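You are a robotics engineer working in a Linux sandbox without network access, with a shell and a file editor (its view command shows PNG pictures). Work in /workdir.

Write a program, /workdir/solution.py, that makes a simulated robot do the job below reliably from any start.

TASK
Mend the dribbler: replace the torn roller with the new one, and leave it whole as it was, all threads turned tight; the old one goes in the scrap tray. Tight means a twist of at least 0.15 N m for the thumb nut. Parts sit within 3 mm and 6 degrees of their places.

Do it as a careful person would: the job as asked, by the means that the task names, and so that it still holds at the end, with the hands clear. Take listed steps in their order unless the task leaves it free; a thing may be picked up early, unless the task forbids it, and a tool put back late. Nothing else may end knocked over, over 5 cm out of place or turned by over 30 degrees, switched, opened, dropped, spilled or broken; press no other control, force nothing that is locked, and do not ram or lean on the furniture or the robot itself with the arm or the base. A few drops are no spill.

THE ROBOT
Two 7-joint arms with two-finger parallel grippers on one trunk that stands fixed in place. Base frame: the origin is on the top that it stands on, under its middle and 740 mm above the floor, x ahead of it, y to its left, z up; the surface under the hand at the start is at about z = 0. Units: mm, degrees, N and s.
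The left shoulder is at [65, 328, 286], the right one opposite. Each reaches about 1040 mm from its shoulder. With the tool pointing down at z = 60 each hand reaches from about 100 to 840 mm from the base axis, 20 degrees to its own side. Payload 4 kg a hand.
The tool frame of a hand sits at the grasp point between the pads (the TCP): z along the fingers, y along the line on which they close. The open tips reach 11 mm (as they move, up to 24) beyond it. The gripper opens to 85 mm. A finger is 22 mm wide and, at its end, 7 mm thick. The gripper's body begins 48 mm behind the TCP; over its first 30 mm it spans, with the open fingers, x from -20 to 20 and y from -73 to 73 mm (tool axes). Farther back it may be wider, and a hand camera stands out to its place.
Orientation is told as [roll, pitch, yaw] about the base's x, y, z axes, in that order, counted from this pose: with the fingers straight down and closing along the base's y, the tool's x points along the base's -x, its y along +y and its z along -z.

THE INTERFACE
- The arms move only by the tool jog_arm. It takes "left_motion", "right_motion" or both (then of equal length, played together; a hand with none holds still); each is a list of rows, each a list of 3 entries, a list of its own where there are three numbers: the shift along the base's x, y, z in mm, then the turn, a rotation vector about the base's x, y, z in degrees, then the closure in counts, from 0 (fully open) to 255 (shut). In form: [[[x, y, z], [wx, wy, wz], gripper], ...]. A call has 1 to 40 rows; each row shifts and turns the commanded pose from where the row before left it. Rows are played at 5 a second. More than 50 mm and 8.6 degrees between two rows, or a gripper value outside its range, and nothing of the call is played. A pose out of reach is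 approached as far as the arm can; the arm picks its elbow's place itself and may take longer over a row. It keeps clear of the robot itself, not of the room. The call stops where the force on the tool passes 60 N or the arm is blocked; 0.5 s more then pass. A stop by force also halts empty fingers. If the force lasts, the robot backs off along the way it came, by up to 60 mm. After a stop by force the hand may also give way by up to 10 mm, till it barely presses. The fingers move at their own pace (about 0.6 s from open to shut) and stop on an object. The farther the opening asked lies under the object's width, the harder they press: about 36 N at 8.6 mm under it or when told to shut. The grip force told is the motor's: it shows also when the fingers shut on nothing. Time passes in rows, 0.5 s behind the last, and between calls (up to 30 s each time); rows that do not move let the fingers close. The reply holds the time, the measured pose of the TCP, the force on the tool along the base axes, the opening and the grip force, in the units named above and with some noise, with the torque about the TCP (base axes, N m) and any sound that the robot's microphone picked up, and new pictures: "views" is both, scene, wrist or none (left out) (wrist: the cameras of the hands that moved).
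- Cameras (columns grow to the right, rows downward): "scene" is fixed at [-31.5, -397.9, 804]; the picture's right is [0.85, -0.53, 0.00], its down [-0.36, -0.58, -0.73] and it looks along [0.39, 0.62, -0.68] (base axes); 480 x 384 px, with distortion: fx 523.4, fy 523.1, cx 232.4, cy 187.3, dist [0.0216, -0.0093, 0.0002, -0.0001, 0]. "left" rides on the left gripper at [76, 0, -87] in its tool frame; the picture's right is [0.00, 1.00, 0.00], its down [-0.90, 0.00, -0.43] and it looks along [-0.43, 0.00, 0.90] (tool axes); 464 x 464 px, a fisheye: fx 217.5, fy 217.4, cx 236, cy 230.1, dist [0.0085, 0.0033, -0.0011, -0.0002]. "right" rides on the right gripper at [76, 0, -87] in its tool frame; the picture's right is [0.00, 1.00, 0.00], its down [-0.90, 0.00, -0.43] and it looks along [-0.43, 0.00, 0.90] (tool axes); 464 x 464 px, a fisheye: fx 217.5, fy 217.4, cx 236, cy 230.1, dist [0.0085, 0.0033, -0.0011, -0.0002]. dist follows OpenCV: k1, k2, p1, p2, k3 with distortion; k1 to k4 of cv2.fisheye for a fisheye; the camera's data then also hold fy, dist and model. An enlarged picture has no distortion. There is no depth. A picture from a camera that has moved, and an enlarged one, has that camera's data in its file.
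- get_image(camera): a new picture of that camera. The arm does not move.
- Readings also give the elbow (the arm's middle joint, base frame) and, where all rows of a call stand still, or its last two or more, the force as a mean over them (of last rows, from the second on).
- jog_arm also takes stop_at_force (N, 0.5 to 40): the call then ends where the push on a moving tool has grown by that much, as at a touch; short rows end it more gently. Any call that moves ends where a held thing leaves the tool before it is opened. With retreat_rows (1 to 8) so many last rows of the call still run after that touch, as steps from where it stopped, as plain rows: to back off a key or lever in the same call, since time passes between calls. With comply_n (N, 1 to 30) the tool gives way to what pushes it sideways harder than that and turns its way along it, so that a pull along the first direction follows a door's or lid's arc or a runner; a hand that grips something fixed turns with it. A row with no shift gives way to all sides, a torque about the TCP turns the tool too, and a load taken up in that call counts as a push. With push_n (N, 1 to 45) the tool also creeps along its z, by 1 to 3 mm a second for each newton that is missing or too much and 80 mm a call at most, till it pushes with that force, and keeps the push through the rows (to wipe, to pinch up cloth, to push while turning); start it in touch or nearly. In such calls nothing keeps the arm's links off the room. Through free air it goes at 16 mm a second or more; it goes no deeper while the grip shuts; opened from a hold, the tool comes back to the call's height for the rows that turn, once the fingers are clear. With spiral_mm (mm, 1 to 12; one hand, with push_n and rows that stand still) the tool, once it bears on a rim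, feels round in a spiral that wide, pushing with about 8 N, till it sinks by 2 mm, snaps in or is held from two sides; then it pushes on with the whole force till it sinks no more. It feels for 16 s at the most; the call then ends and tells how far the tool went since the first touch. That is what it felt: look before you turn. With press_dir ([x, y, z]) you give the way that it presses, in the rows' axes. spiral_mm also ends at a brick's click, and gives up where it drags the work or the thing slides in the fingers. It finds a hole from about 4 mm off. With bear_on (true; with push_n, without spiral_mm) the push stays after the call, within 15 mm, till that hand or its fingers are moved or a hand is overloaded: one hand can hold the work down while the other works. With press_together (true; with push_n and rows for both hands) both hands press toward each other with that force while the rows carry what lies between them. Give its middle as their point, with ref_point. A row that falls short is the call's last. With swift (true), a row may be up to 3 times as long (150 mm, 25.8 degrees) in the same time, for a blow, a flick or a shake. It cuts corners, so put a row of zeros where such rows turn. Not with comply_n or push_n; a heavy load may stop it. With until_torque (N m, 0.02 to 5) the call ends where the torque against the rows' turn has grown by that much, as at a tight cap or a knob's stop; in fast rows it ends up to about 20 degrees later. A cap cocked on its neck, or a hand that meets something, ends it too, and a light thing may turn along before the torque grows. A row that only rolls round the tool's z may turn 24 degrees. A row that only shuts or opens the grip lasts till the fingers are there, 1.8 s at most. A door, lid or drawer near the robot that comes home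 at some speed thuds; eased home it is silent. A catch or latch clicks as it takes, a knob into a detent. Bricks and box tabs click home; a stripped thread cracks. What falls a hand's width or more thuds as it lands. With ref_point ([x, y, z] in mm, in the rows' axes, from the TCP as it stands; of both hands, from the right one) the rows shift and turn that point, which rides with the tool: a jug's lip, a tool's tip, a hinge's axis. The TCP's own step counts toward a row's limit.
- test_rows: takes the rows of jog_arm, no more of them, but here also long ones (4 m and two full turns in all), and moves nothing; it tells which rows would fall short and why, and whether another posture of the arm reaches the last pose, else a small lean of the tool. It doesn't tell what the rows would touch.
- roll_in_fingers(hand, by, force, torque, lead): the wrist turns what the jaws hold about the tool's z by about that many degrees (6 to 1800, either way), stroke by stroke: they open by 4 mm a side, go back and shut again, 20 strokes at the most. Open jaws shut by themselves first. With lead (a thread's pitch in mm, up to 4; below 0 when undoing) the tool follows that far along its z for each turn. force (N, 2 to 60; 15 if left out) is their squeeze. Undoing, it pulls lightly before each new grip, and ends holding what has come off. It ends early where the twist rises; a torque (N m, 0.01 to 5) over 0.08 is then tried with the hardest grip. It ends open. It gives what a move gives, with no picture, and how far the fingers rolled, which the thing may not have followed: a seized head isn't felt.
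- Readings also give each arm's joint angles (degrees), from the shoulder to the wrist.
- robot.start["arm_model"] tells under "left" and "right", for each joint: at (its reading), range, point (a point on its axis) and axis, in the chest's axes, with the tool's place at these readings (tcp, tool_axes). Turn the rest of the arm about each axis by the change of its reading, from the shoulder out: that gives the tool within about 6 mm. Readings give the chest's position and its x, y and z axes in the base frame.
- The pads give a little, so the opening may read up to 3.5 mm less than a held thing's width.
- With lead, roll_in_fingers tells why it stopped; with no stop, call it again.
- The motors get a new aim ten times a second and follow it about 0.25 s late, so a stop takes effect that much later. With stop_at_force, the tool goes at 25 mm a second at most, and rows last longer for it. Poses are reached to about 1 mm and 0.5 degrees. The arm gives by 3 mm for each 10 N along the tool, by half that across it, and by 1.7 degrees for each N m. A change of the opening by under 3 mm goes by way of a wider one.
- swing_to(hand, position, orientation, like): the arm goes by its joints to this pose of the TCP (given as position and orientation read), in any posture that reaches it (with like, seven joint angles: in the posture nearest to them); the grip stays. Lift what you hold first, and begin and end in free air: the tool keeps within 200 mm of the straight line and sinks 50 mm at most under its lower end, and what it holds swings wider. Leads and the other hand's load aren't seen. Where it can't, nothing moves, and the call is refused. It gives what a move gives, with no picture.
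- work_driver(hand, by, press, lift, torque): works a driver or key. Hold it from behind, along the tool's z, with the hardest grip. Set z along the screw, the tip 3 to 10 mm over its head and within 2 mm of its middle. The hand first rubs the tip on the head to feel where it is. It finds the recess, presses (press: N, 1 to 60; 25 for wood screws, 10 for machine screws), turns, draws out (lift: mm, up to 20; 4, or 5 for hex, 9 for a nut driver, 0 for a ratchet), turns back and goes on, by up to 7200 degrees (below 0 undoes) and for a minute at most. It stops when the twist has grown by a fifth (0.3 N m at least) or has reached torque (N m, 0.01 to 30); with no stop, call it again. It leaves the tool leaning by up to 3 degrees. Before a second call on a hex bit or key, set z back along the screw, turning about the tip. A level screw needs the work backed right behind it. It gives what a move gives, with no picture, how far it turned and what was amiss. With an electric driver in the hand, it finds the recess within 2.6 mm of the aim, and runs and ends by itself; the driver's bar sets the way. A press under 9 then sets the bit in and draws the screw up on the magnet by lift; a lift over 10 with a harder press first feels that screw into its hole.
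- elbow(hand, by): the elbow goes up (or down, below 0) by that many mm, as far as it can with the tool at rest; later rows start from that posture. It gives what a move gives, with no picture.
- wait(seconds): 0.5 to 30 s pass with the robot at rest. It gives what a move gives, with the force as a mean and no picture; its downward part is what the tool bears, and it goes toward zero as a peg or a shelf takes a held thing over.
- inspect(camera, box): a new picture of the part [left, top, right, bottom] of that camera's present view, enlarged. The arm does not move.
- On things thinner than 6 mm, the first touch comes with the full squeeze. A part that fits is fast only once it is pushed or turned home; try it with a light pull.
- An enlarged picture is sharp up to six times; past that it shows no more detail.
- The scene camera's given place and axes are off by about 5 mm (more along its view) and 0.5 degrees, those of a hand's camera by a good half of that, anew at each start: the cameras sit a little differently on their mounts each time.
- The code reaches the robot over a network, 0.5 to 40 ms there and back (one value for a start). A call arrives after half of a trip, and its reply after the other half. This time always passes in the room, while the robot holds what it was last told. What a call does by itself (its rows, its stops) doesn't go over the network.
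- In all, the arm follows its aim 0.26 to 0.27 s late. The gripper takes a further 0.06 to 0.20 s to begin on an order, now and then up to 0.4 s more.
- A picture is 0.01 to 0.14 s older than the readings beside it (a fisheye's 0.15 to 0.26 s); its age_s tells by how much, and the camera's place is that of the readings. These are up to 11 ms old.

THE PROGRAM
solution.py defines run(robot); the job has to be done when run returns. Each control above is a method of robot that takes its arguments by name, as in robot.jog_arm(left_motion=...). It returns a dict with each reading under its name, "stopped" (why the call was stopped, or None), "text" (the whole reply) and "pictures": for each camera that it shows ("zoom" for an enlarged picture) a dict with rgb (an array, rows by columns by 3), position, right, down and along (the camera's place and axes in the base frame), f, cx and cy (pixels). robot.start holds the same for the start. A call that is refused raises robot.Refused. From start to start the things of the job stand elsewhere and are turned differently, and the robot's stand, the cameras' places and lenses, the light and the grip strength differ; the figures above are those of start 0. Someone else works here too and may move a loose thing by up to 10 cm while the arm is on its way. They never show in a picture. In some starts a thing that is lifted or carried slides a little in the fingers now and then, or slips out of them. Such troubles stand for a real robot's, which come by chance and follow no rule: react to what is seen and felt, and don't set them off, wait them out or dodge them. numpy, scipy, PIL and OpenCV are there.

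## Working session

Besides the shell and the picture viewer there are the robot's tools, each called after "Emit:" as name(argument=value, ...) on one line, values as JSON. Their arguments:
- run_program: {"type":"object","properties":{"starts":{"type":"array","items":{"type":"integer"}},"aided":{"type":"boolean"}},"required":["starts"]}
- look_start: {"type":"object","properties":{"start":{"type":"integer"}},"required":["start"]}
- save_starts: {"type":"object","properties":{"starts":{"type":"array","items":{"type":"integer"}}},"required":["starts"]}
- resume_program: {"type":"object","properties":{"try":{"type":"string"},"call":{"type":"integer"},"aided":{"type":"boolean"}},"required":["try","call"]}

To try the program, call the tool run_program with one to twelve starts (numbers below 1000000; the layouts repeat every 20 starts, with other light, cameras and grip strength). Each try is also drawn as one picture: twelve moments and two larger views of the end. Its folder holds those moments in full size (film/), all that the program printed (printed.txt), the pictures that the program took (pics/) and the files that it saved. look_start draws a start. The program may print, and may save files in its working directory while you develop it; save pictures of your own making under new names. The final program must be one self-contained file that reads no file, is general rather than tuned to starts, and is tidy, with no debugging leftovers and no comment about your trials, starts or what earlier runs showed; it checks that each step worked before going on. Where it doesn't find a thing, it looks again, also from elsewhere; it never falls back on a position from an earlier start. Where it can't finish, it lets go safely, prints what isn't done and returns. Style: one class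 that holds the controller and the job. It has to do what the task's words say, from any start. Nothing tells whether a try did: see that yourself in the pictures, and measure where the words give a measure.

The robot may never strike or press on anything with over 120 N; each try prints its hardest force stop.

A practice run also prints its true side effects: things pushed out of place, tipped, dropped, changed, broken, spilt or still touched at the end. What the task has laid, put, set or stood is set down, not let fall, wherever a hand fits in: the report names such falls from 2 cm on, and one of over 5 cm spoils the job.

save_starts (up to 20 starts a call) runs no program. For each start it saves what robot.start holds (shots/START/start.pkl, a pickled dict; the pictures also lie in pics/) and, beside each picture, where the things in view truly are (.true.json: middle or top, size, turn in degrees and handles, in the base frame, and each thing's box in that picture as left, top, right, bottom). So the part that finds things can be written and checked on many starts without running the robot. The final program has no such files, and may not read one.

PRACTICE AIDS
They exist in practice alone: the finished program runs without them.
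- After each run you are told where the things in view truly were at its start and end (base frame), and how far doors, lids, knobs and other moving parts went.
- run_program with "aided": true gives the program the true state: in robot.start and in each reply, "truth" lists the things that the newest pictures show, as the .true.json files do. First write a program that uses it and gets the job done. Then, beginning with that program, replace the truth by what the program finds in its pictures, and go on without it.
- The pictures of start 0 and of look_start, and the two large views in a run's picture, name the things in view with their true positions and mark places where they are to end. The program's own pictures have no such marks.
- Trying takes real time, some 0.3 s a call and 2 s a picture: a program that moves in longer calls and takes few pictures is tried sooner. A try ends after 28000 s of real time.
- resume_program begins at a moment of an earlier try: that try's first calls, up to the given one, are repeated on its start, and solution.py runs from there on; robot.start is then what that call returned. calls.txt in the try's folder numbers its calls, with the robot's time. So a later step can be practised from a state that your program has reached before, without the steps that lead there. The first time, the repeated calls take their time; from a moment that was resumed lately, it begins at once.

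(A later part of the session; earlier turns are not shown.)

View /workdir/m.png

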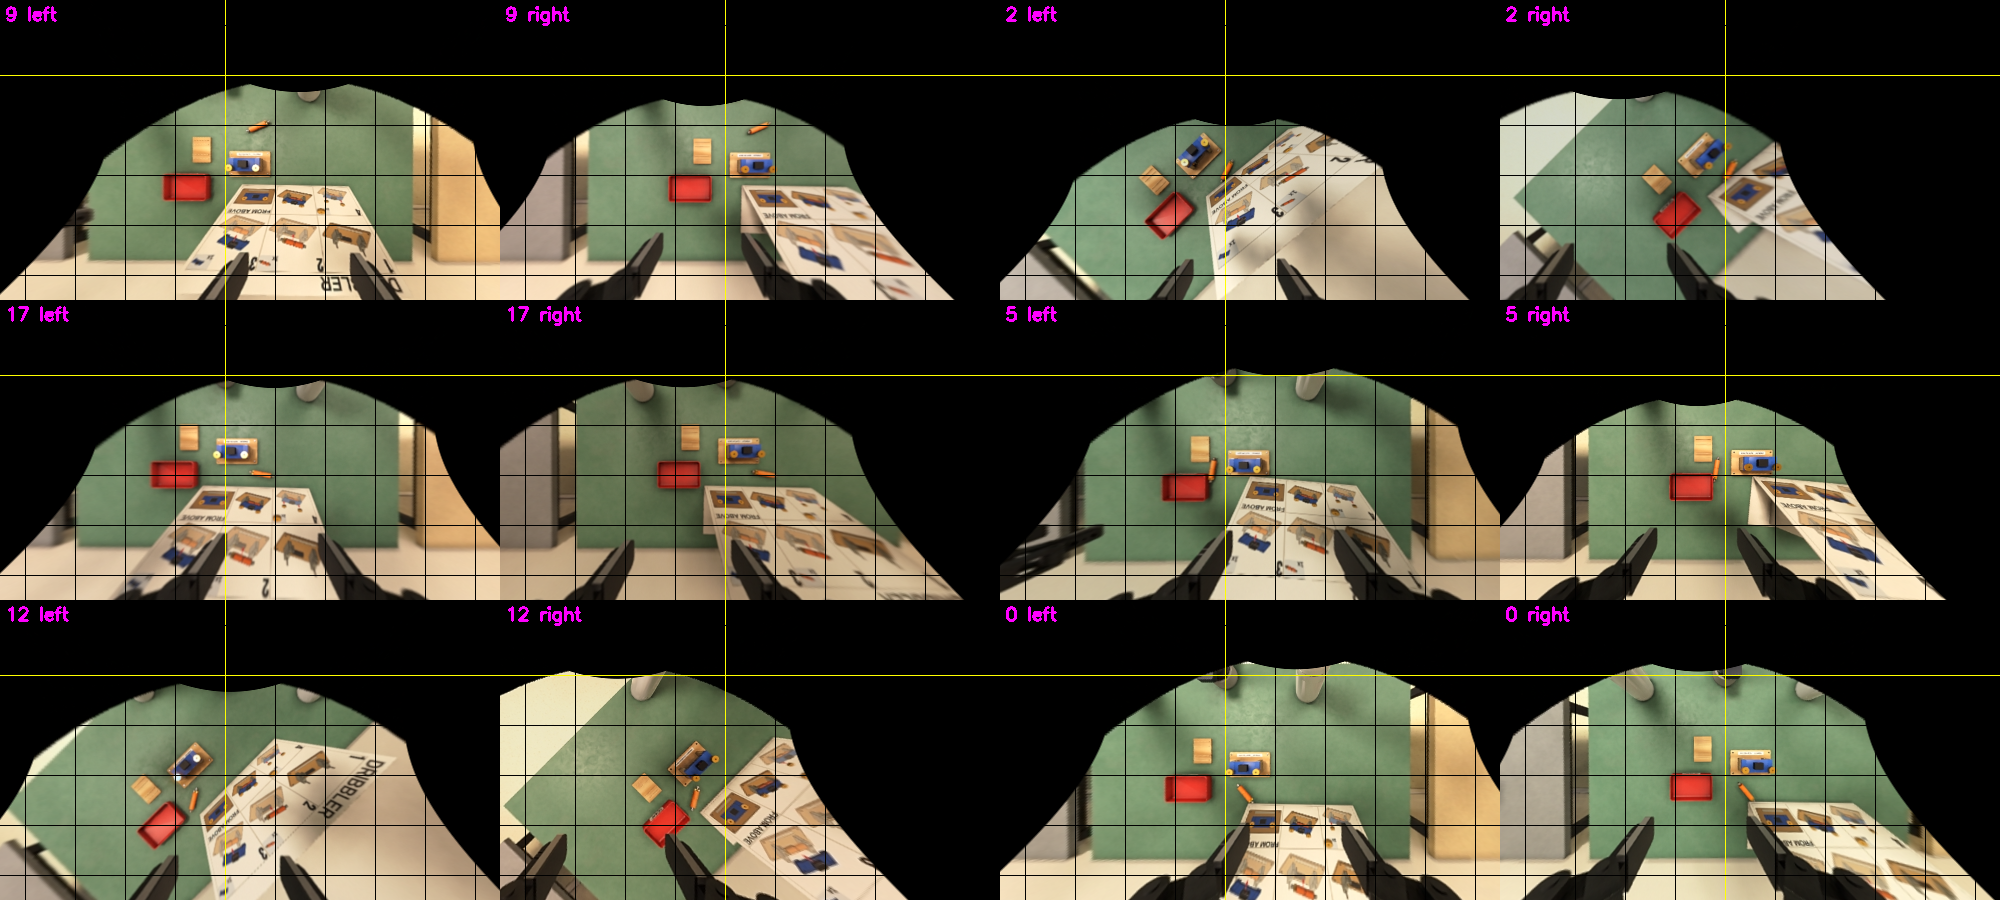

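```bash
cd /workdir && wc -l main.py dev.py && sed -n 1,420p main.py
```

```text
 1144 main.py
   80 dev.py
 1224 total
"""Mend the dribbler: swap the torn roller for the new one and close it up again.

One hand does the work and finds everything with its own camera. Lengths are in mm, angles in
degrees, and poses are 4 x 4 matrices in the base frame.
"""
from types import SimpleNamespace

import cv2
import numpy as np
from numpy.linalg import inv, norm
from scipy import ndimage
from scipy.spatial.transform import Rotation


# ---------------------------------------------------------------- geometry

def turn(vector):
    return Rotation.from_rotvec(vector, degrees=True).as_matrix()


def turn_vector(axes):
    return Rotation.from_matrix(axes).as_rotvec(degrees=True)


def frame(place=(0, 0, 0), axes=np.eye(3)):
    pose = np.eye(4)
    pose[:3, :3], pose[:3, 3] = axes, place
    return pose


def level(x=0., y=0., z=0., yaw=0.):
    return frame((x, y, z), turn([0, 0, yaw]))


def apply(pose, points):
    return np.asarray(points, float) @ pose[:3, :3].T + pose[:3, 3]


def heading(pose):
    """Direction of the pose's x axis about the vertical."""
    return np.degrees(np.arctan2(pose[1, 0], pose[0, 0]))


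def wrap(angle):
    return (angle + 180) % 360 - 180


def gap(a, b):
    """Level distance between two poses."""
    return norm(a[:2, 3] - b[:2, 3])


def nudged(pose, change, axes=np.eye(3)):
    """The pose shifted by change[:3] and turned in place by change[3:], both along the axes."""
    return frame(pose[:3, 3] + axes @ change[:3], turn(axes @ change[3:]) @ pose[:3, :3])


def unrolled(pose, up):
    """The pose turned about its own x axis till its z axis is as near to up as it gets."""
    side = np.cross(up, pose[:3, 0])
    side /= norm(side)
    return frame(pose[:3, 3], np.column_stack([pose[:3, 0], side, np.cross(pose[:3, 0], side)]))


def box(x0, x1, y0, y1, z0, z1):
    return np.array([[x, y, z] for x in (x0, x1) for y in (y0, y1) for z in (z0, z1)], float)


def ring(radius, z):
    angle = np.radians(np.arange(0, 360, 12))
    return np.column_stack([radius * np.cos(angle), radius * np.sin(angle), np.full(len(angle), z)])


# ---------------------------------------------------------------- the hand and the dribbler

DOWN = frame(axes=np.diag([-1., 1., -1.]))      # the tool with its fingers straight down
UP = np.array([0., 0., 1.])
STILL = [0., 0., 0.]
SHUT, WIDE = 0., 85.
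TIP = 23.3                                      # how far the fingertips reach beyond the TCP
NUT_OPENING = 31.                               # round a nut on its stud; any wider meets the bridge's block
SWING = 120.                                    # a stroke at a nut takes the wrist this far either way


def finger_points(opening, side, back):
    """Points in one finger and its links, in the tool frame, up to `back` behind the TCP."""
    behind = np.arange(-TIP, back, 3.2)
    knots = [-TIP, -17.2, -17, 25, 48, 75]
    half = np.interp(behind, knots, [11, 11, 11, 14, 20, 38])
    thick = np.interp(behind, knots, [7.5, 7.5, 13.5, 32, 50, 54])
    return np.array([[x * w, side * (opening / 2 + y * t), -z]
                     for z, w, t in zip(behind, half, thick)
                     for x in np.linspace(-1, 1, 7) for y in np.linspace(0, 1, 5)])


def hand_points(opening):
    camera_body = [[x, y, -68] for x in range(20, 101, 8) for y in range(-24, 25, 8)]
    return np.vstack([finger_points(opening, 1, 75), finger_points(opening, -1, 75), camera_body, ring(80, -130)])


# The dribbler's frame lies on the table under the bridge's middle, with x towards the studs.
PLATE = box(-55, 45, -80, 80, 0, 8)
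CHEEKS = [box(-25, 24, 40, 52, 0, 46), box(-25, 24, -52, -40, 0, 46)]
STUDS = [box(9, 15, 43, 49, 0, 68), box(9, 15, -49, -43, 0, 68)]
DRIVE = [box(-5, 11, -28, 13, 0, 32), box(-9, 15, -38, -24, 0, 36)]
BODY = [PLATE, *CHEEKS, *STUDS, *DRIVE]
COVER = [box(-23, 23, -54, 54, 0, 55), box(-13, 10, -15, 15, 0, 71)]       # the bridge in its place
ROLLER_SEAT = level(-11, 0, 40, -90)            # a roller's x axis points to its gear
BRIDGE_SEAT = level(z=46)
NUT_SEATS = [level(12, -46, 55), level(12, 46, 55)]
THREAD_RISE = 5.                                # a nut's height over its seat where the thread begins
STROKE_RISE = .8 * SWING / 180                  # from the thread's pitch
TIGHT = 0.23                                    # N m, with a margin over the 0.15 asked for
RUBBER = (-36.5, 30.5)                          # the ends of the rubber along a roller
TRAY = np.array([[x * 80, y * 50, z] for x, y in ((1, .8), (.87, 1)) for x in (x, -x) for y in (y, -y) for z in (0, 30)])
LEAFLET_SLOPE, LEAFLET_DEPTH = 265 / 193, 200.


# ---------------------------------------------------------------- colours

def chroma(rgb, tint=(0., 0.)):
    """Red and blue against green, as logarithms counted from the table's tint, and lightness."""
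    logs = np.log(np.asarray(rgb, np.float32) + 8)
    return SimpleNamespace(r=logs[..., 0] - logs[..., 1] - tint[0],
                           b=logs[..., 2] - logs[..., 1] - tint[1], light=logs.max(-1), green=logs[..., 1])


def table_tint(picture):
    c = chroma(picture['rgb'][60:250, 100:360])
    table = (c.r < -.04) & (c.b < -.12) & (c.light > 4)
    return np.median(c.r[table]), np.median(c.b[table])


def ramp(value, low, high):
    return np.clip((value - low) / (high - low), 0, 1)


def not_table(c):
    return ramp(np.hypot(c.r, c.b), .04, .24)


def warm(c):
    return ramp(c.r, .05, .32)


def wooden(c):
    return (c.r > .2) & (c.r < .65) & (c.b > -.4) & (c.b < 0)


def pale(c):
    return (abs(c.r - .23) < .15) & (abs(c.b - .2) < .2)


def blue(c):
    return ramp(c.b - c.r, 0, .6)


def red(c):
    return ramp(c.r, .6, 1) * ramp(c.b, -.4, -.15)


def orange(c):
    return ramp(c.r, .38, .72) * ramp(-c.b, .15, .45) * ramp(c.r + .5 * c.b, .05, .3) * ramp(c.light, 3.9, 4.6)


def gleaming_orange(c):
    return orange(c) + .55 * warm(c) * ramp(c.light, 3.9, 4.6)


def brass(c):
    return ramp(-c.b, .3, .55) * ramp(c.r + .5 * c.b, .3, .15)


def gleaming_brass(c):
    return np.maximum(brass(c), ramp(c.green, 5.3, 5.48) * not_table(c) * ramp(c.r, .45, .33))


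def grey(c):
    return ramp(np.hypot(c.r - .23, c.b - .22), .27, .1)


def dark(c):
    return -(c.light + c.b) / .5


# ---------------------------------------------------------------- pictures

def camera(picture, pose, tint):
    return SimpleNamespace(
        rgb=picture['rgb'].astype(np.float32), pose=pose, tint=tint, hidden=None,
        f=np.array([picture['f'], picture.get('fy', picture['f'])]),
        centre=np.array([picture['cx'], picture['cy']]),
        dist=picture['dist'] if picture.get('model') == 'fisheye' else None)


def given_pose(picture):
    axes = np.column_stack([picture[name] for name in ('right', 'down', 'along')])
    return frame(picture['position'], Rotation.from_matrix(axes).as_matrix())


def project(cam, points):
    q = (np.asarray(points, float) - cam.pose[:3, 3]) @ cam.pose[:3, :3]
    if cam.dist is None:
        return q[..., :2] / np.maximum(q[..., 2:], 1) * cam.f + cam.centre
    radius = np.hypot(q[..., 0], q[..., 1]) + 1e-9
    angle = np.arctan2(radius, q[..., 2])
    bent = angle * np.polyval([*cam.dist[::-1], 1], angle ** 2)
    return q[..., :2] * (bent / radius)[..., None] * cam.f + cam.centre


def sample(image, px):
    px = np.asarray(px, np.float32)
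    return cv2.remap(image, px[..., 0], px[..., 1], cv2.INTER_LINEAR)


def colours(cam, points):
    """The chroma that the picture shows at a list of points."""
    return chroma(sample(cam.rgb, project(cam, points)[None])[0], cam.tint)


def visible(cam, px):
    return sample(cam.hidden, px) + (sample(np.ones_like(cam.hidden), px) == 0) == 0


def fill_hull(mask, px):
    cv2.fillConvexPoly(mask, cv2.convexHull(np.round(px).astype(np.int32)), 1)
    return mask


# ---------------------------------------------------------------- fitting outlines

def convex_outline(corners, colour, keep=None):
    def rim(cam, pose):
        px = project(cam, apply(pose, corners)).astype(np.float32)
        return corners[cv2.convexHull(px, returnPoints=False).ravel()]
    return SimpleNamespace(rim=rim, colour=colour, keep=keep)


def rubber_rim(cam, pose):
    """The border of a roller's rubber as the camera sees it; the gear hides one end face."""
    eye = apply(inv(pose), cam.pose[:3, 3])
    half = np.arccos(9 / np.hypot(eye[1], eye[2]))
    plain_end = 2 * np.pi - half if eye[0] < RUBBER[0] else -half
    angle = np.arctan2(eye[2], eye[1]) + np.r_[np.linspace(-half, half, 16), np.linspace(half, plain_end, 16)]
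    return np.column_stack([np.repeat(RUBBER[::-1], 16), 9 * np.cos(angle), 9 * np.sin(angle)])


def rubber_outlines(sides, ends):
    """The two sides of a roller's rubber, its end at the gear and its plain end, by their colours."""
    return [SimpleNamespace(rim=rubber_rim, colour=sides, keep=lambda p: (p[:, 0] > RUBBER[0]) & (p[:, 0] < RUBBER[1])),
            SimpleNamespace(rim=rubber_rim, colour=ends, keep=lambda p: p[:, 0] >= RUBBER[1]),
            SimpleNamespace(rim=rubber_rim, colour=ends, keep=lambda p: p[:, 0] <= RUBBER[0])]


PLATE_OUTLINE = convex_outline(PLATE, warm)
BRIDGE_OUTLINE = convex_outline(box(-22.9, 22.9, -53.9, 53.9, 6, 9), blue,
                                keep=lambda p: (p[:, 2] > 8.9) | (abs(p[:, 1]) < 32))
NUT_OUTLINE = convex_outline(np.vstack([ring(11.6, 4), ring(11.6, 14)]), gleaming_brass)
TRAY_OUTLINE = convex_outline(TRAY, red)
BORE_OUTLINE = convex_outline(ring(2.9, 14), dark)


def trace(cam, pose, outline, reach):
    """Seeks the outline's edge within `reach` pixels of where the pose puts it.

    Gives the points of the outline that were matched, their normals and matches in the picture,
    and how many points were in view.
    """
    rim = outline.rim(cam, pose)
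    px = project(cam, apply(pose, rim))
    side = np.roll(px, -1, 0) - px
    length = norm(side, axis=1)
    ends = np.cumsum(length)
    along = np.arange(1.5, ends[-1], 3)
    k = np.searchsorted(ends, along)
    points = rim[k] + (np.roll(rim, -1, 0) - rim)[k] * (1 - (ends[k] - along) / length[k])[:, None]
    outward = np.sign(np.sum(px[:, 0] * side[:, 1] - px[:, 1] * side[:, 0]))
    normals = outward * side[k, ::-1] * [1, -1] / length[k, None]
    px = project(cam, apply(pose, points))

    offsets = np.arange(-reach - 3, reach + 3.1, .5)
    rays = px[:, None] + normals[:, None] * offsets[:, None]
    rgb = sample(cam.rgb, rays)
    score = outline.colour(chroma(rgb, cam.tint))
    fall = score[:, 4:-6] - score[:, 6:-4] + .5 * (score[:, :-10] - score[:, 10:])
    best = np.argmax(fall[:, 1:-1] - .1 * abs(offsets[6:-6]) / reach, 1) + 6
    window = np.arange(len(px))[:, None], best[:, None] + np.arange(-6, 7)
    rgb, score = rgb[window], score[window]
    inner, outer = rgb[:, :2].mean(1), rgb[:, -2:].mean(1)
    contrast = np.maximum(np.sum((inner - outer) ** 2, 1), 1)
    share = np.einsum('nkc,nc->nk', rgb[:, 2:-2] - outer[:, None], inner - outer) / contrast[:, None]
    matches = px + normals * (offsets[best] - 2.25 + .5 * np.clip(share, 0, 1).sum(1))[:, None]

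    shown = visible(cam, px[None])[0] & (outline.keep(points) if outline.keep else True)
    good = shown & visible(cam, rays[window]).all(1) & (score[:, :2].mean(1) - score[:, -2:].mean(1) > .45)
    return points[good], normals[good], matches[good], shown.sum()


def fit(scene, spread, reaches=(24, 12, 6, 3)):
    """Finds the numbers x that lay scene(x), a list of (camera, pose, outline), on the pictures.

    spread tells how far each number may be from zero. Also gives the share of the edges that fit.
    """
    x, stiffness = np.zeros(len(spread)), 1 / np.square(spread)
    for reach in reaches:
        traced = [trace(*item, reach) for item in scene(x)]

        def misses(trial):
            return np.concatenate([np.sum((project(cam, apply(pose, points)) - matches) * normals, 1)
                                   for (cam, pose, _), (points, normals, matches, _) in zip(scene(trial), traced)])

        for scale in (reach, reach / 2, reach / 4, reach / 4):
            miss = misses(x)
            slope = np.column_stack([(misses(x + step) - miss) * 100 for step in np.eye(len(x)) / 100])
            weighted = slope.T / (1 + (miss / scale) ** 2)
            x = x - np.linalg.solve(weighted @ slope + np.diag(stiffness), weighted @ miss + stiffness * x)
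    return x, np.sum(abs(misses(x)) < 2) / max(sum(item[3] for item in traced), 20)


def fit_pose(cams, guess, outlines, spread, axes=np.eye(3), reaches=(32, 16, 8, 4, 3)):
    def scene(change):
        pose = nudged(guess, change, axes)
        return [(cam, pose, outline) for cam in cams for outline in outlines]

    change, quality = fit(scene, spread, reaches)
    return nudged(guess, change, axes), quality


def best_fit(cams, guess, outlines, spread, axes=np.eye(3)):
    """The best of three fits that begin at different places along the part's x axis."""
    fits = [fit_pose(cams, guess @ level(shift), outlines, spread, axes) for shift in (0, -7, 7)]
    return max(fits, key=lambda found: found[1] - gap(found[0], guess) / 400)


def gear_ahead(cam, roller):
    """How much more brass there is at the end of the rubber to which the x axis points than at the other."""
    eye = apply(inv(roller), cam.pose[:3, 3])
    angle = np.arctan2(eye[2], eye[1]) + np.linspace(-1, 1, 15)
    band = np.array([[s, 8.5 * np.cos(a), 8.5 * np.sin(a)] for s in range(-6, 15) for a in angle])
    ahead = colours(cam, apply(roller, band + [RUBBER[1], 0, 0]))
    behind = colours(cam, apply(roller, band * [-1, 1, 1] + [RUBBER[0], 0, 0]))
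    return brass(ahead).mean() - brass(behind).mean()


def holes_ahead(cam, bridge, x):
    """Whether the blue is broken, by holes or nuts, on the side to which the x axis points."""
    spots = np.vstack([ring(r, 9) + [x, y, 0] for r in (.7, 1.8) for y in (-46, 46)])
    ahead, behind = (colours(cam, apply(bridge, spots * [side, 1, 1])) for side in (1, -1))
    return np.mean(blue(ahead) * np.exp(ahead.light)) < np.mean(blue(behind) * np.exp(behind.light))


# ---------------------------------------------------------------- the table from above

CELL = 2.
GRID = np.stack(np.meshgrid(np.arange(0, 820, CELL), np.arange(-680, 680, CELL), [0.], indexing='ij'), -1)[:, :, 0]


def cells(points):
    index = np.round((points[..., :2] - GRID[0, 0, :2]) / CELL).astype(int)
    return tuple(np.clip(index[..., k], 0, GRID.shape[k] - 1) for k in (0, 1))


def footprint(points):
    return fill_hull(np.zeros(GRID.shape[:2], np.uint8), np.column_stack(cells(points)[::-1])) > 0


def shadow(view, points):
    """The cells that a convex thing covers in a view from above, with a small rim."""
    dropped = view.eye + (points - view.eye) * (view.eye[2] / (view.eye[2] - points[:, 2:]))
    return ndimage.binary_dilation(footprint(dropped), iterations=2)


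def from_above(cam, laden=False):
    """Lays a fisheye picture on the table, and tells what stands on the table from what does not."""
    px = project(cam, GRID)
    off = px - cam.centre
    seen = (off[..., 1] < 20) & (norm(off, axis=-1) < 238) & (abs(off) < 224).all(-1)
    if laden:
        seen &= (off[..., 1] < -75) | (abs(off[..., 0]) > 115)
    c = chroma(sample(cam.rgb, px), cam.tint)
    bare = seen & (not_table(c) < .5) & (c.light > 3.4)
    labels, _ = ndimage.label(ndimage.binary_opening(seen & (bare | ~pale(c))))
    mostly_table = np.flatnonzero(np.bincount(labels[bare & (labels > 0)], minlength=1) > 1500)
    table = ndimage.binary_fill_holes(np.isin(labels, mostly_table))
    return SimpleNamespace(cam=cam, eye=cam.pose[:3, 3], c=c, seen=seen, table=table, bare=bare & table)


def patches(view, mask, z, lengths, widths):
    """The level poses, x along the length, of the patches of this size, taken to be at height z."""
    found = []
    for border in cv2.findContours((mask & view.table).astype(np.uint8), cv2.RETR_LIST, cv2.CHAIN_APPROX_NONE)[0]:
        spots = view.eye + (GRID[border[:, 0, 1], border[:, 0, 0]] - view.eye) * (1 - z / view.eye[2])
        (x, y), (length, width), yaw = cv2.minAreaRect(spots[:, :2].astype(np.float32))
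        if length < width:
            length, width, yaw = width, length, yaw + 90
        outer = cv2.contourArea(border, oriented=True) < 0
        if outer and lengths[0] < length + CELL < lengths[1] and widths[0] < width + CELL < widths[1]:
            found.append(level(x, y, z, yaw))
    return found


def spot_dribbler(view):
    """The dribbler is a blue bar on a wooden plate with table round it, unlike its printed likeness."""
    for bar in patches(view, blue(view.c) > .6, 55, (88, 125), (36, 62)):
        pose = level(*bar[:2, 3], 0, heading(bar) + 90)
        if not holes_ahead(view.cam, pose @ BRIDGE_SEAT, 15):
            pose = pose @ level(yaw=180)
        plate = footprint(apply(pose, PLATE))
        around = footprint(apply(pose, box(-80, 70, -105, 105, 0, 0))) & ~plate
        if wooden(view.c)[plate].mean() > .2 and view.bare[around].mean() > .3:
            return pose
    return None


def spot_leaflet(view, near):
    """The footprint of the leaning leaflet, from the longest straight border of the table nearby."""
    border = GRID[view.table & ndimage.binary_dilation(view.seen & ~view.table)][:, :2] - near[:2, 3]
    close = border[norm(border, axis=1) < 300]
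    votes = np.array([np.histogram(close @ level(yaw=yaw)[:2, 0], np.arange(40, 305, 5))[0] for yaw in range(360)])
    yaw, depth = np.unravel_index(votes.argmax(), votes.shape)
```

```bash
cd /workdir && sed -n 420,800p main.py
```

```text
    yaw, depth = np.unravel_index(votes.argmax(), votes.shape)
    if votes.max() < 35:
        return None
    pose = level(*near[:2, 3], 0, yaw) @ level(42.5 + 5 * depth)
    local = apply(inv(pose), np.column_stack([border + near[:2, 3], np.zeros(len(border))]))
    along = np.sort(local[abs(local[:, 0]) < 6, 1])
    run = max(np.split(along, np.flatnonzero(np.diff(along) > 110) + 1), key=len)
    return SimpleNamespace(pose=pose, span=(run[0] - 6, run[-1] + 6))


# ---------------------------------------------------------------- the loose parts

def part(name, outlines, bounds, **measures):
    """width: between the pads; opening: to take it; hold: the TCP's height over its origin;
    rest: its origin's height over what it lies on; room: the bare table that it needs round it."""
    return SimpleNamespace(name=name, outlines=outlines, bounds=bounds, **measures)


ROLLER = dict(bounds=box(-53, 53, -9, 9, -9, 9), width=18, opening=32, hold=17, rest=9, room=78)
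NEW_ROLLER = part('new roller', rubber_outlines(gleaming_orange, orange), **ROLLER)
TORN_ROLLER = part('torn roller', rubber_outlines(grey, grey), **ROLLER)
NUT = part('thumb nut', [NUT_OUTLINE, BORE_OUTLINE], box(-12, 12, -12, 12, 0, 14),
           width=24, opening=36, hold=27.5, rest=0, room=55)
BRIDGE = part('bridge', [BRIDGE_OUTLINE], box(-23, 23, -54, 54, 0, 25),
              width=30, opening=46, hold=35, rest=0, room=88)
ROLLER_REVERSED = level(sum(RUBBER), 0, 0, 180)     # the same rubber with the gear at its other end


def fit_part(cams, item, guess):
    """The pose of a part that lies near the guess in all these pictures, and how well it fits."""
    pose, quality = best_fit(cams, guess, item.outlines, [8, 8, 6, 5, 5, 8])
    if item is BRIDGE and not holes_ahead(cams[-1], pose, 12):
        pose = pose @ level(yaw=180)
    if item in (NEW_ROLLER, TORN_ROLLER):
        if sum(gear_ahead(cam, pose) for cam in cams) < 0:
            pose = pose @ ROLLER_REVERSED
        pose, quality = fit_pose(cams, pose, item.outlines[:2], [8, 8, 6, 5, 5, 8], reaches=(20, 12, 6, 3))
        pose = unrolled(pose, UP)
    return pose, quality


def grips(item):
    """The tool poses, in a part's frame, in which it can be taken, each with a cost."""
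    if item is NUT:
        return [(0, level(z=item.hold, yaw=yaw) @ DOWN) for yaw in range(0, 360, 30)]
    if item is BRIDGE:
        return [(0, level(z=item.hold, yaw=yaw) @ DOWN) for yaw in (0, 180)]
    return [(abs(shift) / 5 + 2 * (abs(shift) > 9) + abs(lean) / 6 + rise,
             frame((shift, 0, 0), turn([lean, 0, 0])) @ level(z=item.hold + rise, yaw=yaw) @ DOWN)
            for shift in (0, 7, -7, 15, -15, 23, -23) for lean in (0, 8, -8, 16, -16, 26, -26)
            for rise in (0, 2.5) for yaw in (0, 180)]


def crowding(heights):
    """A function that tells how near a set of points comes to what stands on the table."""
    widened = [cv2.dilate(heights.astype(np.float32), cv2.getStructuringElement(cv2.MORPH_ELLIPSE, (size, size)))
               for size in (7, 5, 3, 1)]

    def cost(points):
        where = cells(points)
        hits = np.array([np.sum(points[:, 2] < wide[where] + .8) for wide in widened])
        return (hits > 0) @ [1, 2, 6, 10] + hits[-1] / 5
    return cost


class DribblerMender:
    """Moves the arms and does the job.

    A LookupError means that a part is not where it should be, and the step is tried again;
    a RuntimeError ends the job.
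    """

    def __init__(self, robot):
        self.robot = robot
        self.reply = robot.start
        self.hand = self.idle = None
        self.aim = self.opening = self.mount = self.tint = None
        self.load = self.held = None            # the part in the hand, and its pose in the tool frame
        self.dribbler = self.tray = self.leaflet = self.view = None
        self.clutter = np.full(GRID.shape[:2], 32.)
        self.covered = True                     # whether the bridge is on
        self.fast_nuts = [True, True]
        self.bad_places = []

    # ------------------------------------------------------------ readings and motion

    def reading(self, name):
        return self.reply[f'{self.hand}_{name}']

    def tool(self):
        axes = Rotation.from_euler('xyz', self.reading('orientation'), degrees=True).as_matrix()
        return frame(self.reading('position'), axes) @ DOWN

    def use(self, hand):
        """Makes this hand the one that moves and looks."""
        start = self.robot.start
        self.hand, self.opening = hand, WIDE
        self.aim = self.tool()
        axes = Rotation.from_euler('xyz', start[f'{hand}_orientation'], degrees=True).as_matrix()
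        self.mount = inv(frame(start[f'{hand}_position'], axes) @ DOWN) @ given_pose(start['pictures'][hand])
        self.tint = table_tint(start['pictures'][hand])

    def shoulder(self, hand=None):
        joint = self.robot.start['arm_model'][hand or self.hand]['point'][1]
        return level(*(np.array(self.robot.start['chest position']) + joint))

    def bearing(self, pose):
        x, y = pose[:2, 3] - self.shoulder()[:2, 3]
        return np.degrees(np.arctan2(y, x))

    def last_joint(self):
        """The last joint's angle, counted anticlockwise from above for either arm."""
        arm = self.robot.start['arm_model'][self.hand]
        return -np.sign(np.dot(arm['axis'][6], arm['tool_axes'][2])) * self.reading('joint angles')[6]

    def wrist(self, goal=None):
        """The last joint's angle, now or at the goal, if the elbow were at its highest.

        It is zero where the tool's x axis points away from the shoulder.
        """
        joint = self.last_joint()
        now = joint + wrap(heading(self.aim) - self.bearing(self.aim) - joint)
        if goal is None:
            return now
        then = wrap(heading(goal) - self.bearing(goal))
        return then + 360 * np.sign(now) if abs(then) > 172 and then * now < 0 else then

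    def upright(self, place, wrist):
        """The tool pointing down at this place, with the last joint at this angle."""
        return level(*place, self.bearing(frame(place)) + wrist - 180) @ DOWN

    def strain(self, goal):
        """A cost that grows as the goal takes the last joint far, or towards its stops."""
        wrist = self.wrist(goal)
        return max(abs(wrist) - 140, 0) / 20 + abs(wrist - self.wrist()) / 250

    def row(self, shift=STILL, spin=STILL):
        counts = int(np.clip(round((WIDE - self.opening) * 3), 0, 255))
        return [[float(v) for v in shift], [float(v) for v in spin], counts]

    def rows_to(self, goal, step=35., spin=None):
        """Rows straight from the aim to the goal, by the shorter turn unless `spin` is given."""
        yaw = [np.degrees(np.arctan2(-pose[0, 1], pose[1, 1])) for pose in (self.aim, goal)]
        lean = [turn_vector((level(yaw=-y) @ pose @ DOWN)[:3, :3]) for y, pose in zip(yaw, (self.aim, goal))]
        spin = wrap(yaw[1] - yaw[0] - (spin or 0)) + (spin or 0)
        shift = goal[:3, 3] - self.aim[:3, 3]
        count = int(max(1, np.ceil(norm(shift) / step), np.ceil(np.hypot(spin, norm(lean[1] - lean[0])) / 8)))
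        axes = [turn(UP * (yaw[0] + spin * t)) @ turn(lean[0] + (lean[1] - lean[0]) * t)
                for t in np.linspace(0, 1, count + 1)]
        return [self.row(shift / count, turn_vector(b @ a.T)) for a, b in zip(axes, axes[1:])]

    def rolling(self, angle):
        count = int(np.ceil(abs(angle) / 20.01))
        return [self.row(spin=UP * angle / count) for _ in range(count)]

    def play(self, rows, **options):
        """Plays the rows and keeps track of the commanded pose. Tells whether they were stopped."""
        for first in range(0, len(rows), 40):
            batch = rows[first:first + 40]
            self.reply = self.robot.jog_arm(**{f'{self.hand}_motion': batch}, **options)
            for shift, spin, _ in batch:
                self.aim = nudged(self.aim, np.r_[shift, spin])
            if self.reply['stopped'] or 'push_n' in options:
                self.aim = self.tool()
                break
        if self.load and self.reading('gripper_width') < self.load.width - 6:
            lost, self.load = self.load, None
            raise LookupError(f'the {lost.name} slipped out of the fingers')
        return bool(self.reply['stopped'])

    def settle(self):
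        """Draws the aim a little towards the pose that is read in free air; tells whether the two agree."""
        tool = self.tool()
        miss = np.r_[tool[:3, 3] - self.aim[:3, 3], turn_vector(tool[:3, :3] @ self.aim[:3, :3].T)]
        there = norm(miss[:3]) < 8 and norm(miss[3:]) < 4
        self.aim = nudged(self.aim, miss * .2) if there else tool
        return there

    def move(self, goal, step=35., spin=None):
        """Moves through free air."""
        if self.play(self.rows_to(goal, step, spin) + [self.row()]) or not self.settle():
            raise LookupError(f'the hand did not get to {goal[:3, 3].round()}')

    def feel_to(self, goal, step=1.5, force=3.):
        """Moves gently towards the goal. Tells whether something was touched on the way."""
        return self.play(self.rows_to(goal, step), stop_at_force=force)

    def set_fingers(self, opening):
        self.opening = opening
        if opening > SHUT:
            self.load = None
        self.play([self.row()])

    def glide(self, goal, step=45.):
        """Moves through free air, turning the way that the wrist has room for, and keeps the elbow up."""
        self.move(goal, step, self.wrist(goal) - self.wrist() + wrap(self.bearing(goal) - self.bearing(self.aim)))
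        if not self.load and abs(self.wrist() - self.last_joint()) > 25:
            self.reply = self.robot.elbow(hand=self.hand, by=300)

    def travel(self, goal, opening=None):
        """Goes to the goal over whatever stands between. The goal is raised if it is lower than is safe."""
        start, way = self.aim[:2, 3], goal[:2, 3] - self.aim[:2, 3]
        share = np.clip((GRID[..., :2] - start) @ way / max(way @ way, 1e-6), 0, 1)
        distance = norm(GRID[..., :2] - start - share[..., None] * way, axis=-1)
        heights = self.heights()
        safe = max(heights[distance < 75].max() + 48, heights[distance < 110].max() - 40)
        if self.aim[2, 3] < safe - 4:
            self.move(level(z=safe - self.aim[2, 3]) @ self.aim, 25)
        self.opening = opening or self.opening
        self.glide(level(z=max(safe - goal[2, 3], 0)) @ goal, 30 if self.load else 45)

    # ------------------------------------------------------------ looking

    def look(self):
        picture = self.robot.get_image(camera=self.hand)['pictures'][self.hand]
        return camera(picture, self.tool() @ self.mount, self.tint)

    def look_close(self, points):
        """An enlarged picture of these points, taken with the arm at rest, with the fingers masked."""
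        self.play([self.row()] * 2)
        tool = self.tool()
        whole = camera(self.robot.start['pictures'][self.hand], tool @ self.mount, self.tint)
        px = project(whole, points)
        half = np.clip(np.ptp(px, axis=0).max() / 2 + 14, 45, 150)
        middle = np.clip((px.min(0) + px.max(0)) / 2, half, whole.rgb.shape[0] - half)
        area = [int(v) for v in (*(middle - half), *(middle + half))]
        cam = camera(self.robot.inspect(camera=self.hand, box=area)['pictures']['zoom'], whole.pose, self.tint)
        cam.hidden = np.zeros(cam.rgb.shape[:2], np.uint8)
        for side in (-1, 1):
            finger = finger_points(self.reading('gripper_width') - 1, side, 45)
            fill_hull(cam.hidden, project(cam, apply(tool, finger)))
        return cam

    def survey(self, x=40, y=-50, yaw=0):
        """Looks at the table from high over a place in the dribbler's frame, and notes what stands there."""
        stand = self.dribbler @ level(x, y, 330, yaw) @ DOWN
        self.travel(self.upright(stand[:3, 3], np.clip(self.wrist(stand), -160, 160)), None if self.load else WIDE)
        view = self.view = from_above(self.look(), laden=bool(self.load))
        clutter = np.where(view.bare, 0., np.where(wooden(view.c), 12., 32.))
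        clutter[shadow(view, apply(self.dribbler, np.vstack([PLATE, box(-25, 25, -58, 58, 0, 72)])))] = 0
        self.clutter[view.seen] = ndimage.median_filter(clutter, 3)[view.seen]
        if not self.load and (yaw == 0 or self.leaflet is None):
            self.leaflet = spot_leaflet(view, self.dribbler) or self.leaflet
        return view

    def search(self, spot, what):
        """Surveys the table from one place after another till spot(view) gives something."""
        for stand in ((40, -50, 0), (40, -190, 0), (-30, -50, 180), (-50, 60, 0), (0, -120, -90)):
            found = spot(self.survey(*stand))
            if found is not None:
                return found
        raise LookupError(f'the {what} is not to be seen')

    def heights(self):
        """How high things stand on each cell of the table."""
        heights = self.clutter.copy()
        for block in BODY + COVER * self.covered:
            covered = footprint(apply(self.dribbler, block))
            heights[covered] = np.maximum(heights[covered], block[:, 2].max())
        if self.leaflet:
            x, y, _ = np.moveaxis(apply(inv(self.leaflet.pose), GRID), -1, 0)
            under = (x > -3) & (x < LEAFLET_DEPTH) & (y > self.leaflet.span[0]) & (y < self.leaflet.span[1])
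            heights[under] = np.minimum((x[under] + 3) * LEAFLET_SLOPE, 268)
        return heights

    def spot_part(self, view, item, near):
        """Where the view shows such a part, if it lay on the table; of several, the one nearest to `near`."""
        c = view.c
        if item is NEW_ROLLER:
            found = [p @ level(-np.mean(RUBBER)) for p in patches(view, orange(c) > .5, 9, (48, 95), (9, 30))]
        elif item is TORN_ROLLER:
            body = ndimage.binary_opening(grey(c) > .5, iterations=2)
            found = [p @ level(-np.mean(RUBBER)) for p in patches(view, body, 9, (52, 105), (11, 28))]
        elif item is BRIDGE:
            found = [p @ level(z=-9, yaw=90) for p in patches(view, blue(c) > .6, 9, (88, 145), (36, 72))]
        else:
            masks = (~view.bare, ndimage.binary_closing(brass(c) > .5))
            found = [p @ level(z=-9) for mask in masks for p in patches(view, mask, 9, (19, 38), (17, 33))]
            for seat, fast in zip(NUT_SEATS, self.fast_nuts):
                taken = shadow(view, apply(self.dribbler @ seat, NUT.bounds))
                found = [p for p in found if not (fast and taken[cells(p[:3, 3])])]
        return min(found, key=lambda pose: gap(pose, near), default=None)

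    def locate(self, item, guesses, over):
        """Looks at a part from two sides, ending at the tool pose `over`, and gives its exact pose."""
        cams = []
        for side in (55, 0):
            self.travel(over @ level(y=side), item.opening)
            cams.append(self.look_close(np.vstack([apply(guess, item.bounds) for guess in guesses])))
        for guess in guesses:
            pose, quality = fit_part(cams, item, guess)
            if quality > .55:
                return pose
        raise LookupError(f'the {item.name} is not where it was')

    def measure_load(self):
        """Finds anew how the part lies in the fingers, and lays it aside if that cannot be told."""
        tool, item = self.tool(), self.load
        cam = self.look_close(apply(tool @ self.held, item.bounds))
        pose, quality = best_fit([cam], tool @ self.held, item.outlines, [5, .4, 1.5, .1, 3, .4], tool[:3, :3])
        if quality < .4:
            self.park()
            raise LookupError(f'the {item.name} did not lie as it should in the fingers')
        self.held = inv(tool) @ pose

    # ------------------------------------------------------------ taking and putting down

    def plan_grasp(self, item, pose, seat):
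        """The tool pose and opening that take the part most squarely, with room for the hand."""
        self.clutter[shadow(self.view, apply(pose, item.bounds))] = 0
        crowded = crowding(self.heights())
        plans = []
        for opening in (item.opening, item.opening - 6):
            hand = hand_points(opening)
            for cost, grip in grips(item):
                grasp = pose @ grip
                cost += crowded(apply(grasp, hand)) + self.strain(grasp) + (item.opening - opening) / 4
                plans.append((cost + (0 if seat is None else self.strain(seat @ grip)), grasp, opening))
        return min(plans, key=lambda plan: plan[0])[1:]

    def take(self, item, pose, grasp):
        """Comes down round a part from over it, shuts the fingers on it and lifts it."""
        opening = self.opening
        arrived = not self.feel_to(grasp, 5, 4) or gap(self.aim, grasp) + abs(self.aim[2, 3] - grasp[2, 3]) < 4
        if arrived:
            self.set_fingers(SHUT)
        if arrived and -5 < self.reading('gripper_width') - item.width < 2.5:
            self.load, self.held = item, inv(self.tool()) @ pose
            self.held[1, 3] = 0
            if item in (NEW_ROLLER, TORN_ROLLER):
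                self.held = unrolled(self.held, -UP)
            if not self.feel_to(level(z=25) @ self.aim, 5, 15):
                return
        self.set_fingers(opening)
        self.move(self.aim @ level(z=-30))
        raise LookupError(f'the fingers did not get the {item.name}')

    def fetch(self, item, seat=None):
        """Finds a loose part and picks it up, with a last look just before the hand comes down."""
        near = self.aim
        rough = self.search(lambda view: self.spot_part(view, item, near), item.name)
        self.clutter[shadow(self.view, apply(rough, item.bounds * 1.15))] = 0
        sight = self.view.eye - rough[:3, 3]
        guesses = [level(*sight * rise / sight[2]) @ rough for rise in (0, 14, 30, 46, 60)]
        pose = self.locate(item, guesses, level(z=80) @ self.plan_grasp(item, rough, seat)[0])
        grasp, opening = self.plan_grasp(item, pose, seat)
        self.travel(grasp @ level(z=-70), opening)
        self.move(grasp @ level(z=-42))
        cam = self.look_close(apply(pose, item.bounds))
        still, quality = fit_pose([cam], pose, item.outlines, [4, 4, .01, .01, .01, 3])
        if quality < .45 or gap(still, pose) > 2.5:
            raise LookupError(f'the {item.name} has moved')
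        self.take(item, pose, grasp)

    def hold(self, item, seat=None):
        if self.load is not item:
            self.fetch(item, seat)

    def free_place(self):
        """The tool pose that lays the load on bare table nearby, with room for it and for the hand."""
        item, heights = self.load, self.heights()
        clear = ndimage.distance_transform_edt(ndimage.binary_closing(self.view.bare) & (heights < 40)) * CELL
        away = lambda pose: norm(GRID[..., :2] - pose[:2, 3], axis=-1)
        cost = away(self.aim) / 40 + np.maximum(item.room - clear, 0) / 4
        keep_off = [(self.shoulder(), 290), (level(), 190), (self.idle, 260)] + [(p, 60) for p in self.bad_places]
        for pose, distance in keep_off:
            cost += np.maximum(distance + 50 - away(pose), 0) / 40 + np.maximum(distance - away(pose), 0) / 4
        cost[clear < .7 * item.room] = np.inf
        cost, places = cost[::5, ::5].ravel(), GRID[::5, ::5].reshape(-1, 3)
        flat = level(z=item.rest) @ inv(self.held)
        flat = level(yaw=heading(self.aim) - heading(flat)) @ flat
        crowded, hand = crowding(heights), hand_points(item.opening)
        goals = [(cost[k], level(*places[k], yaw) @ flat) for k in np.argsort(cost)[:80] for yaw in (0, 45, -45, 90, -90)]
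        cost, goal = min(((c + crowded(apply(g, hand)) + 2 * self.strain(g), g) for c, g in goals), key=lambda x: x[0])
        if not np.isfinite(cost):
            raise LookupError('there is no free place on the table')
        return goal

    def lay(self, goal):
        """Lowers the load till it rests, with the tool at about the goal, and lets go."""
        item = self.load
```

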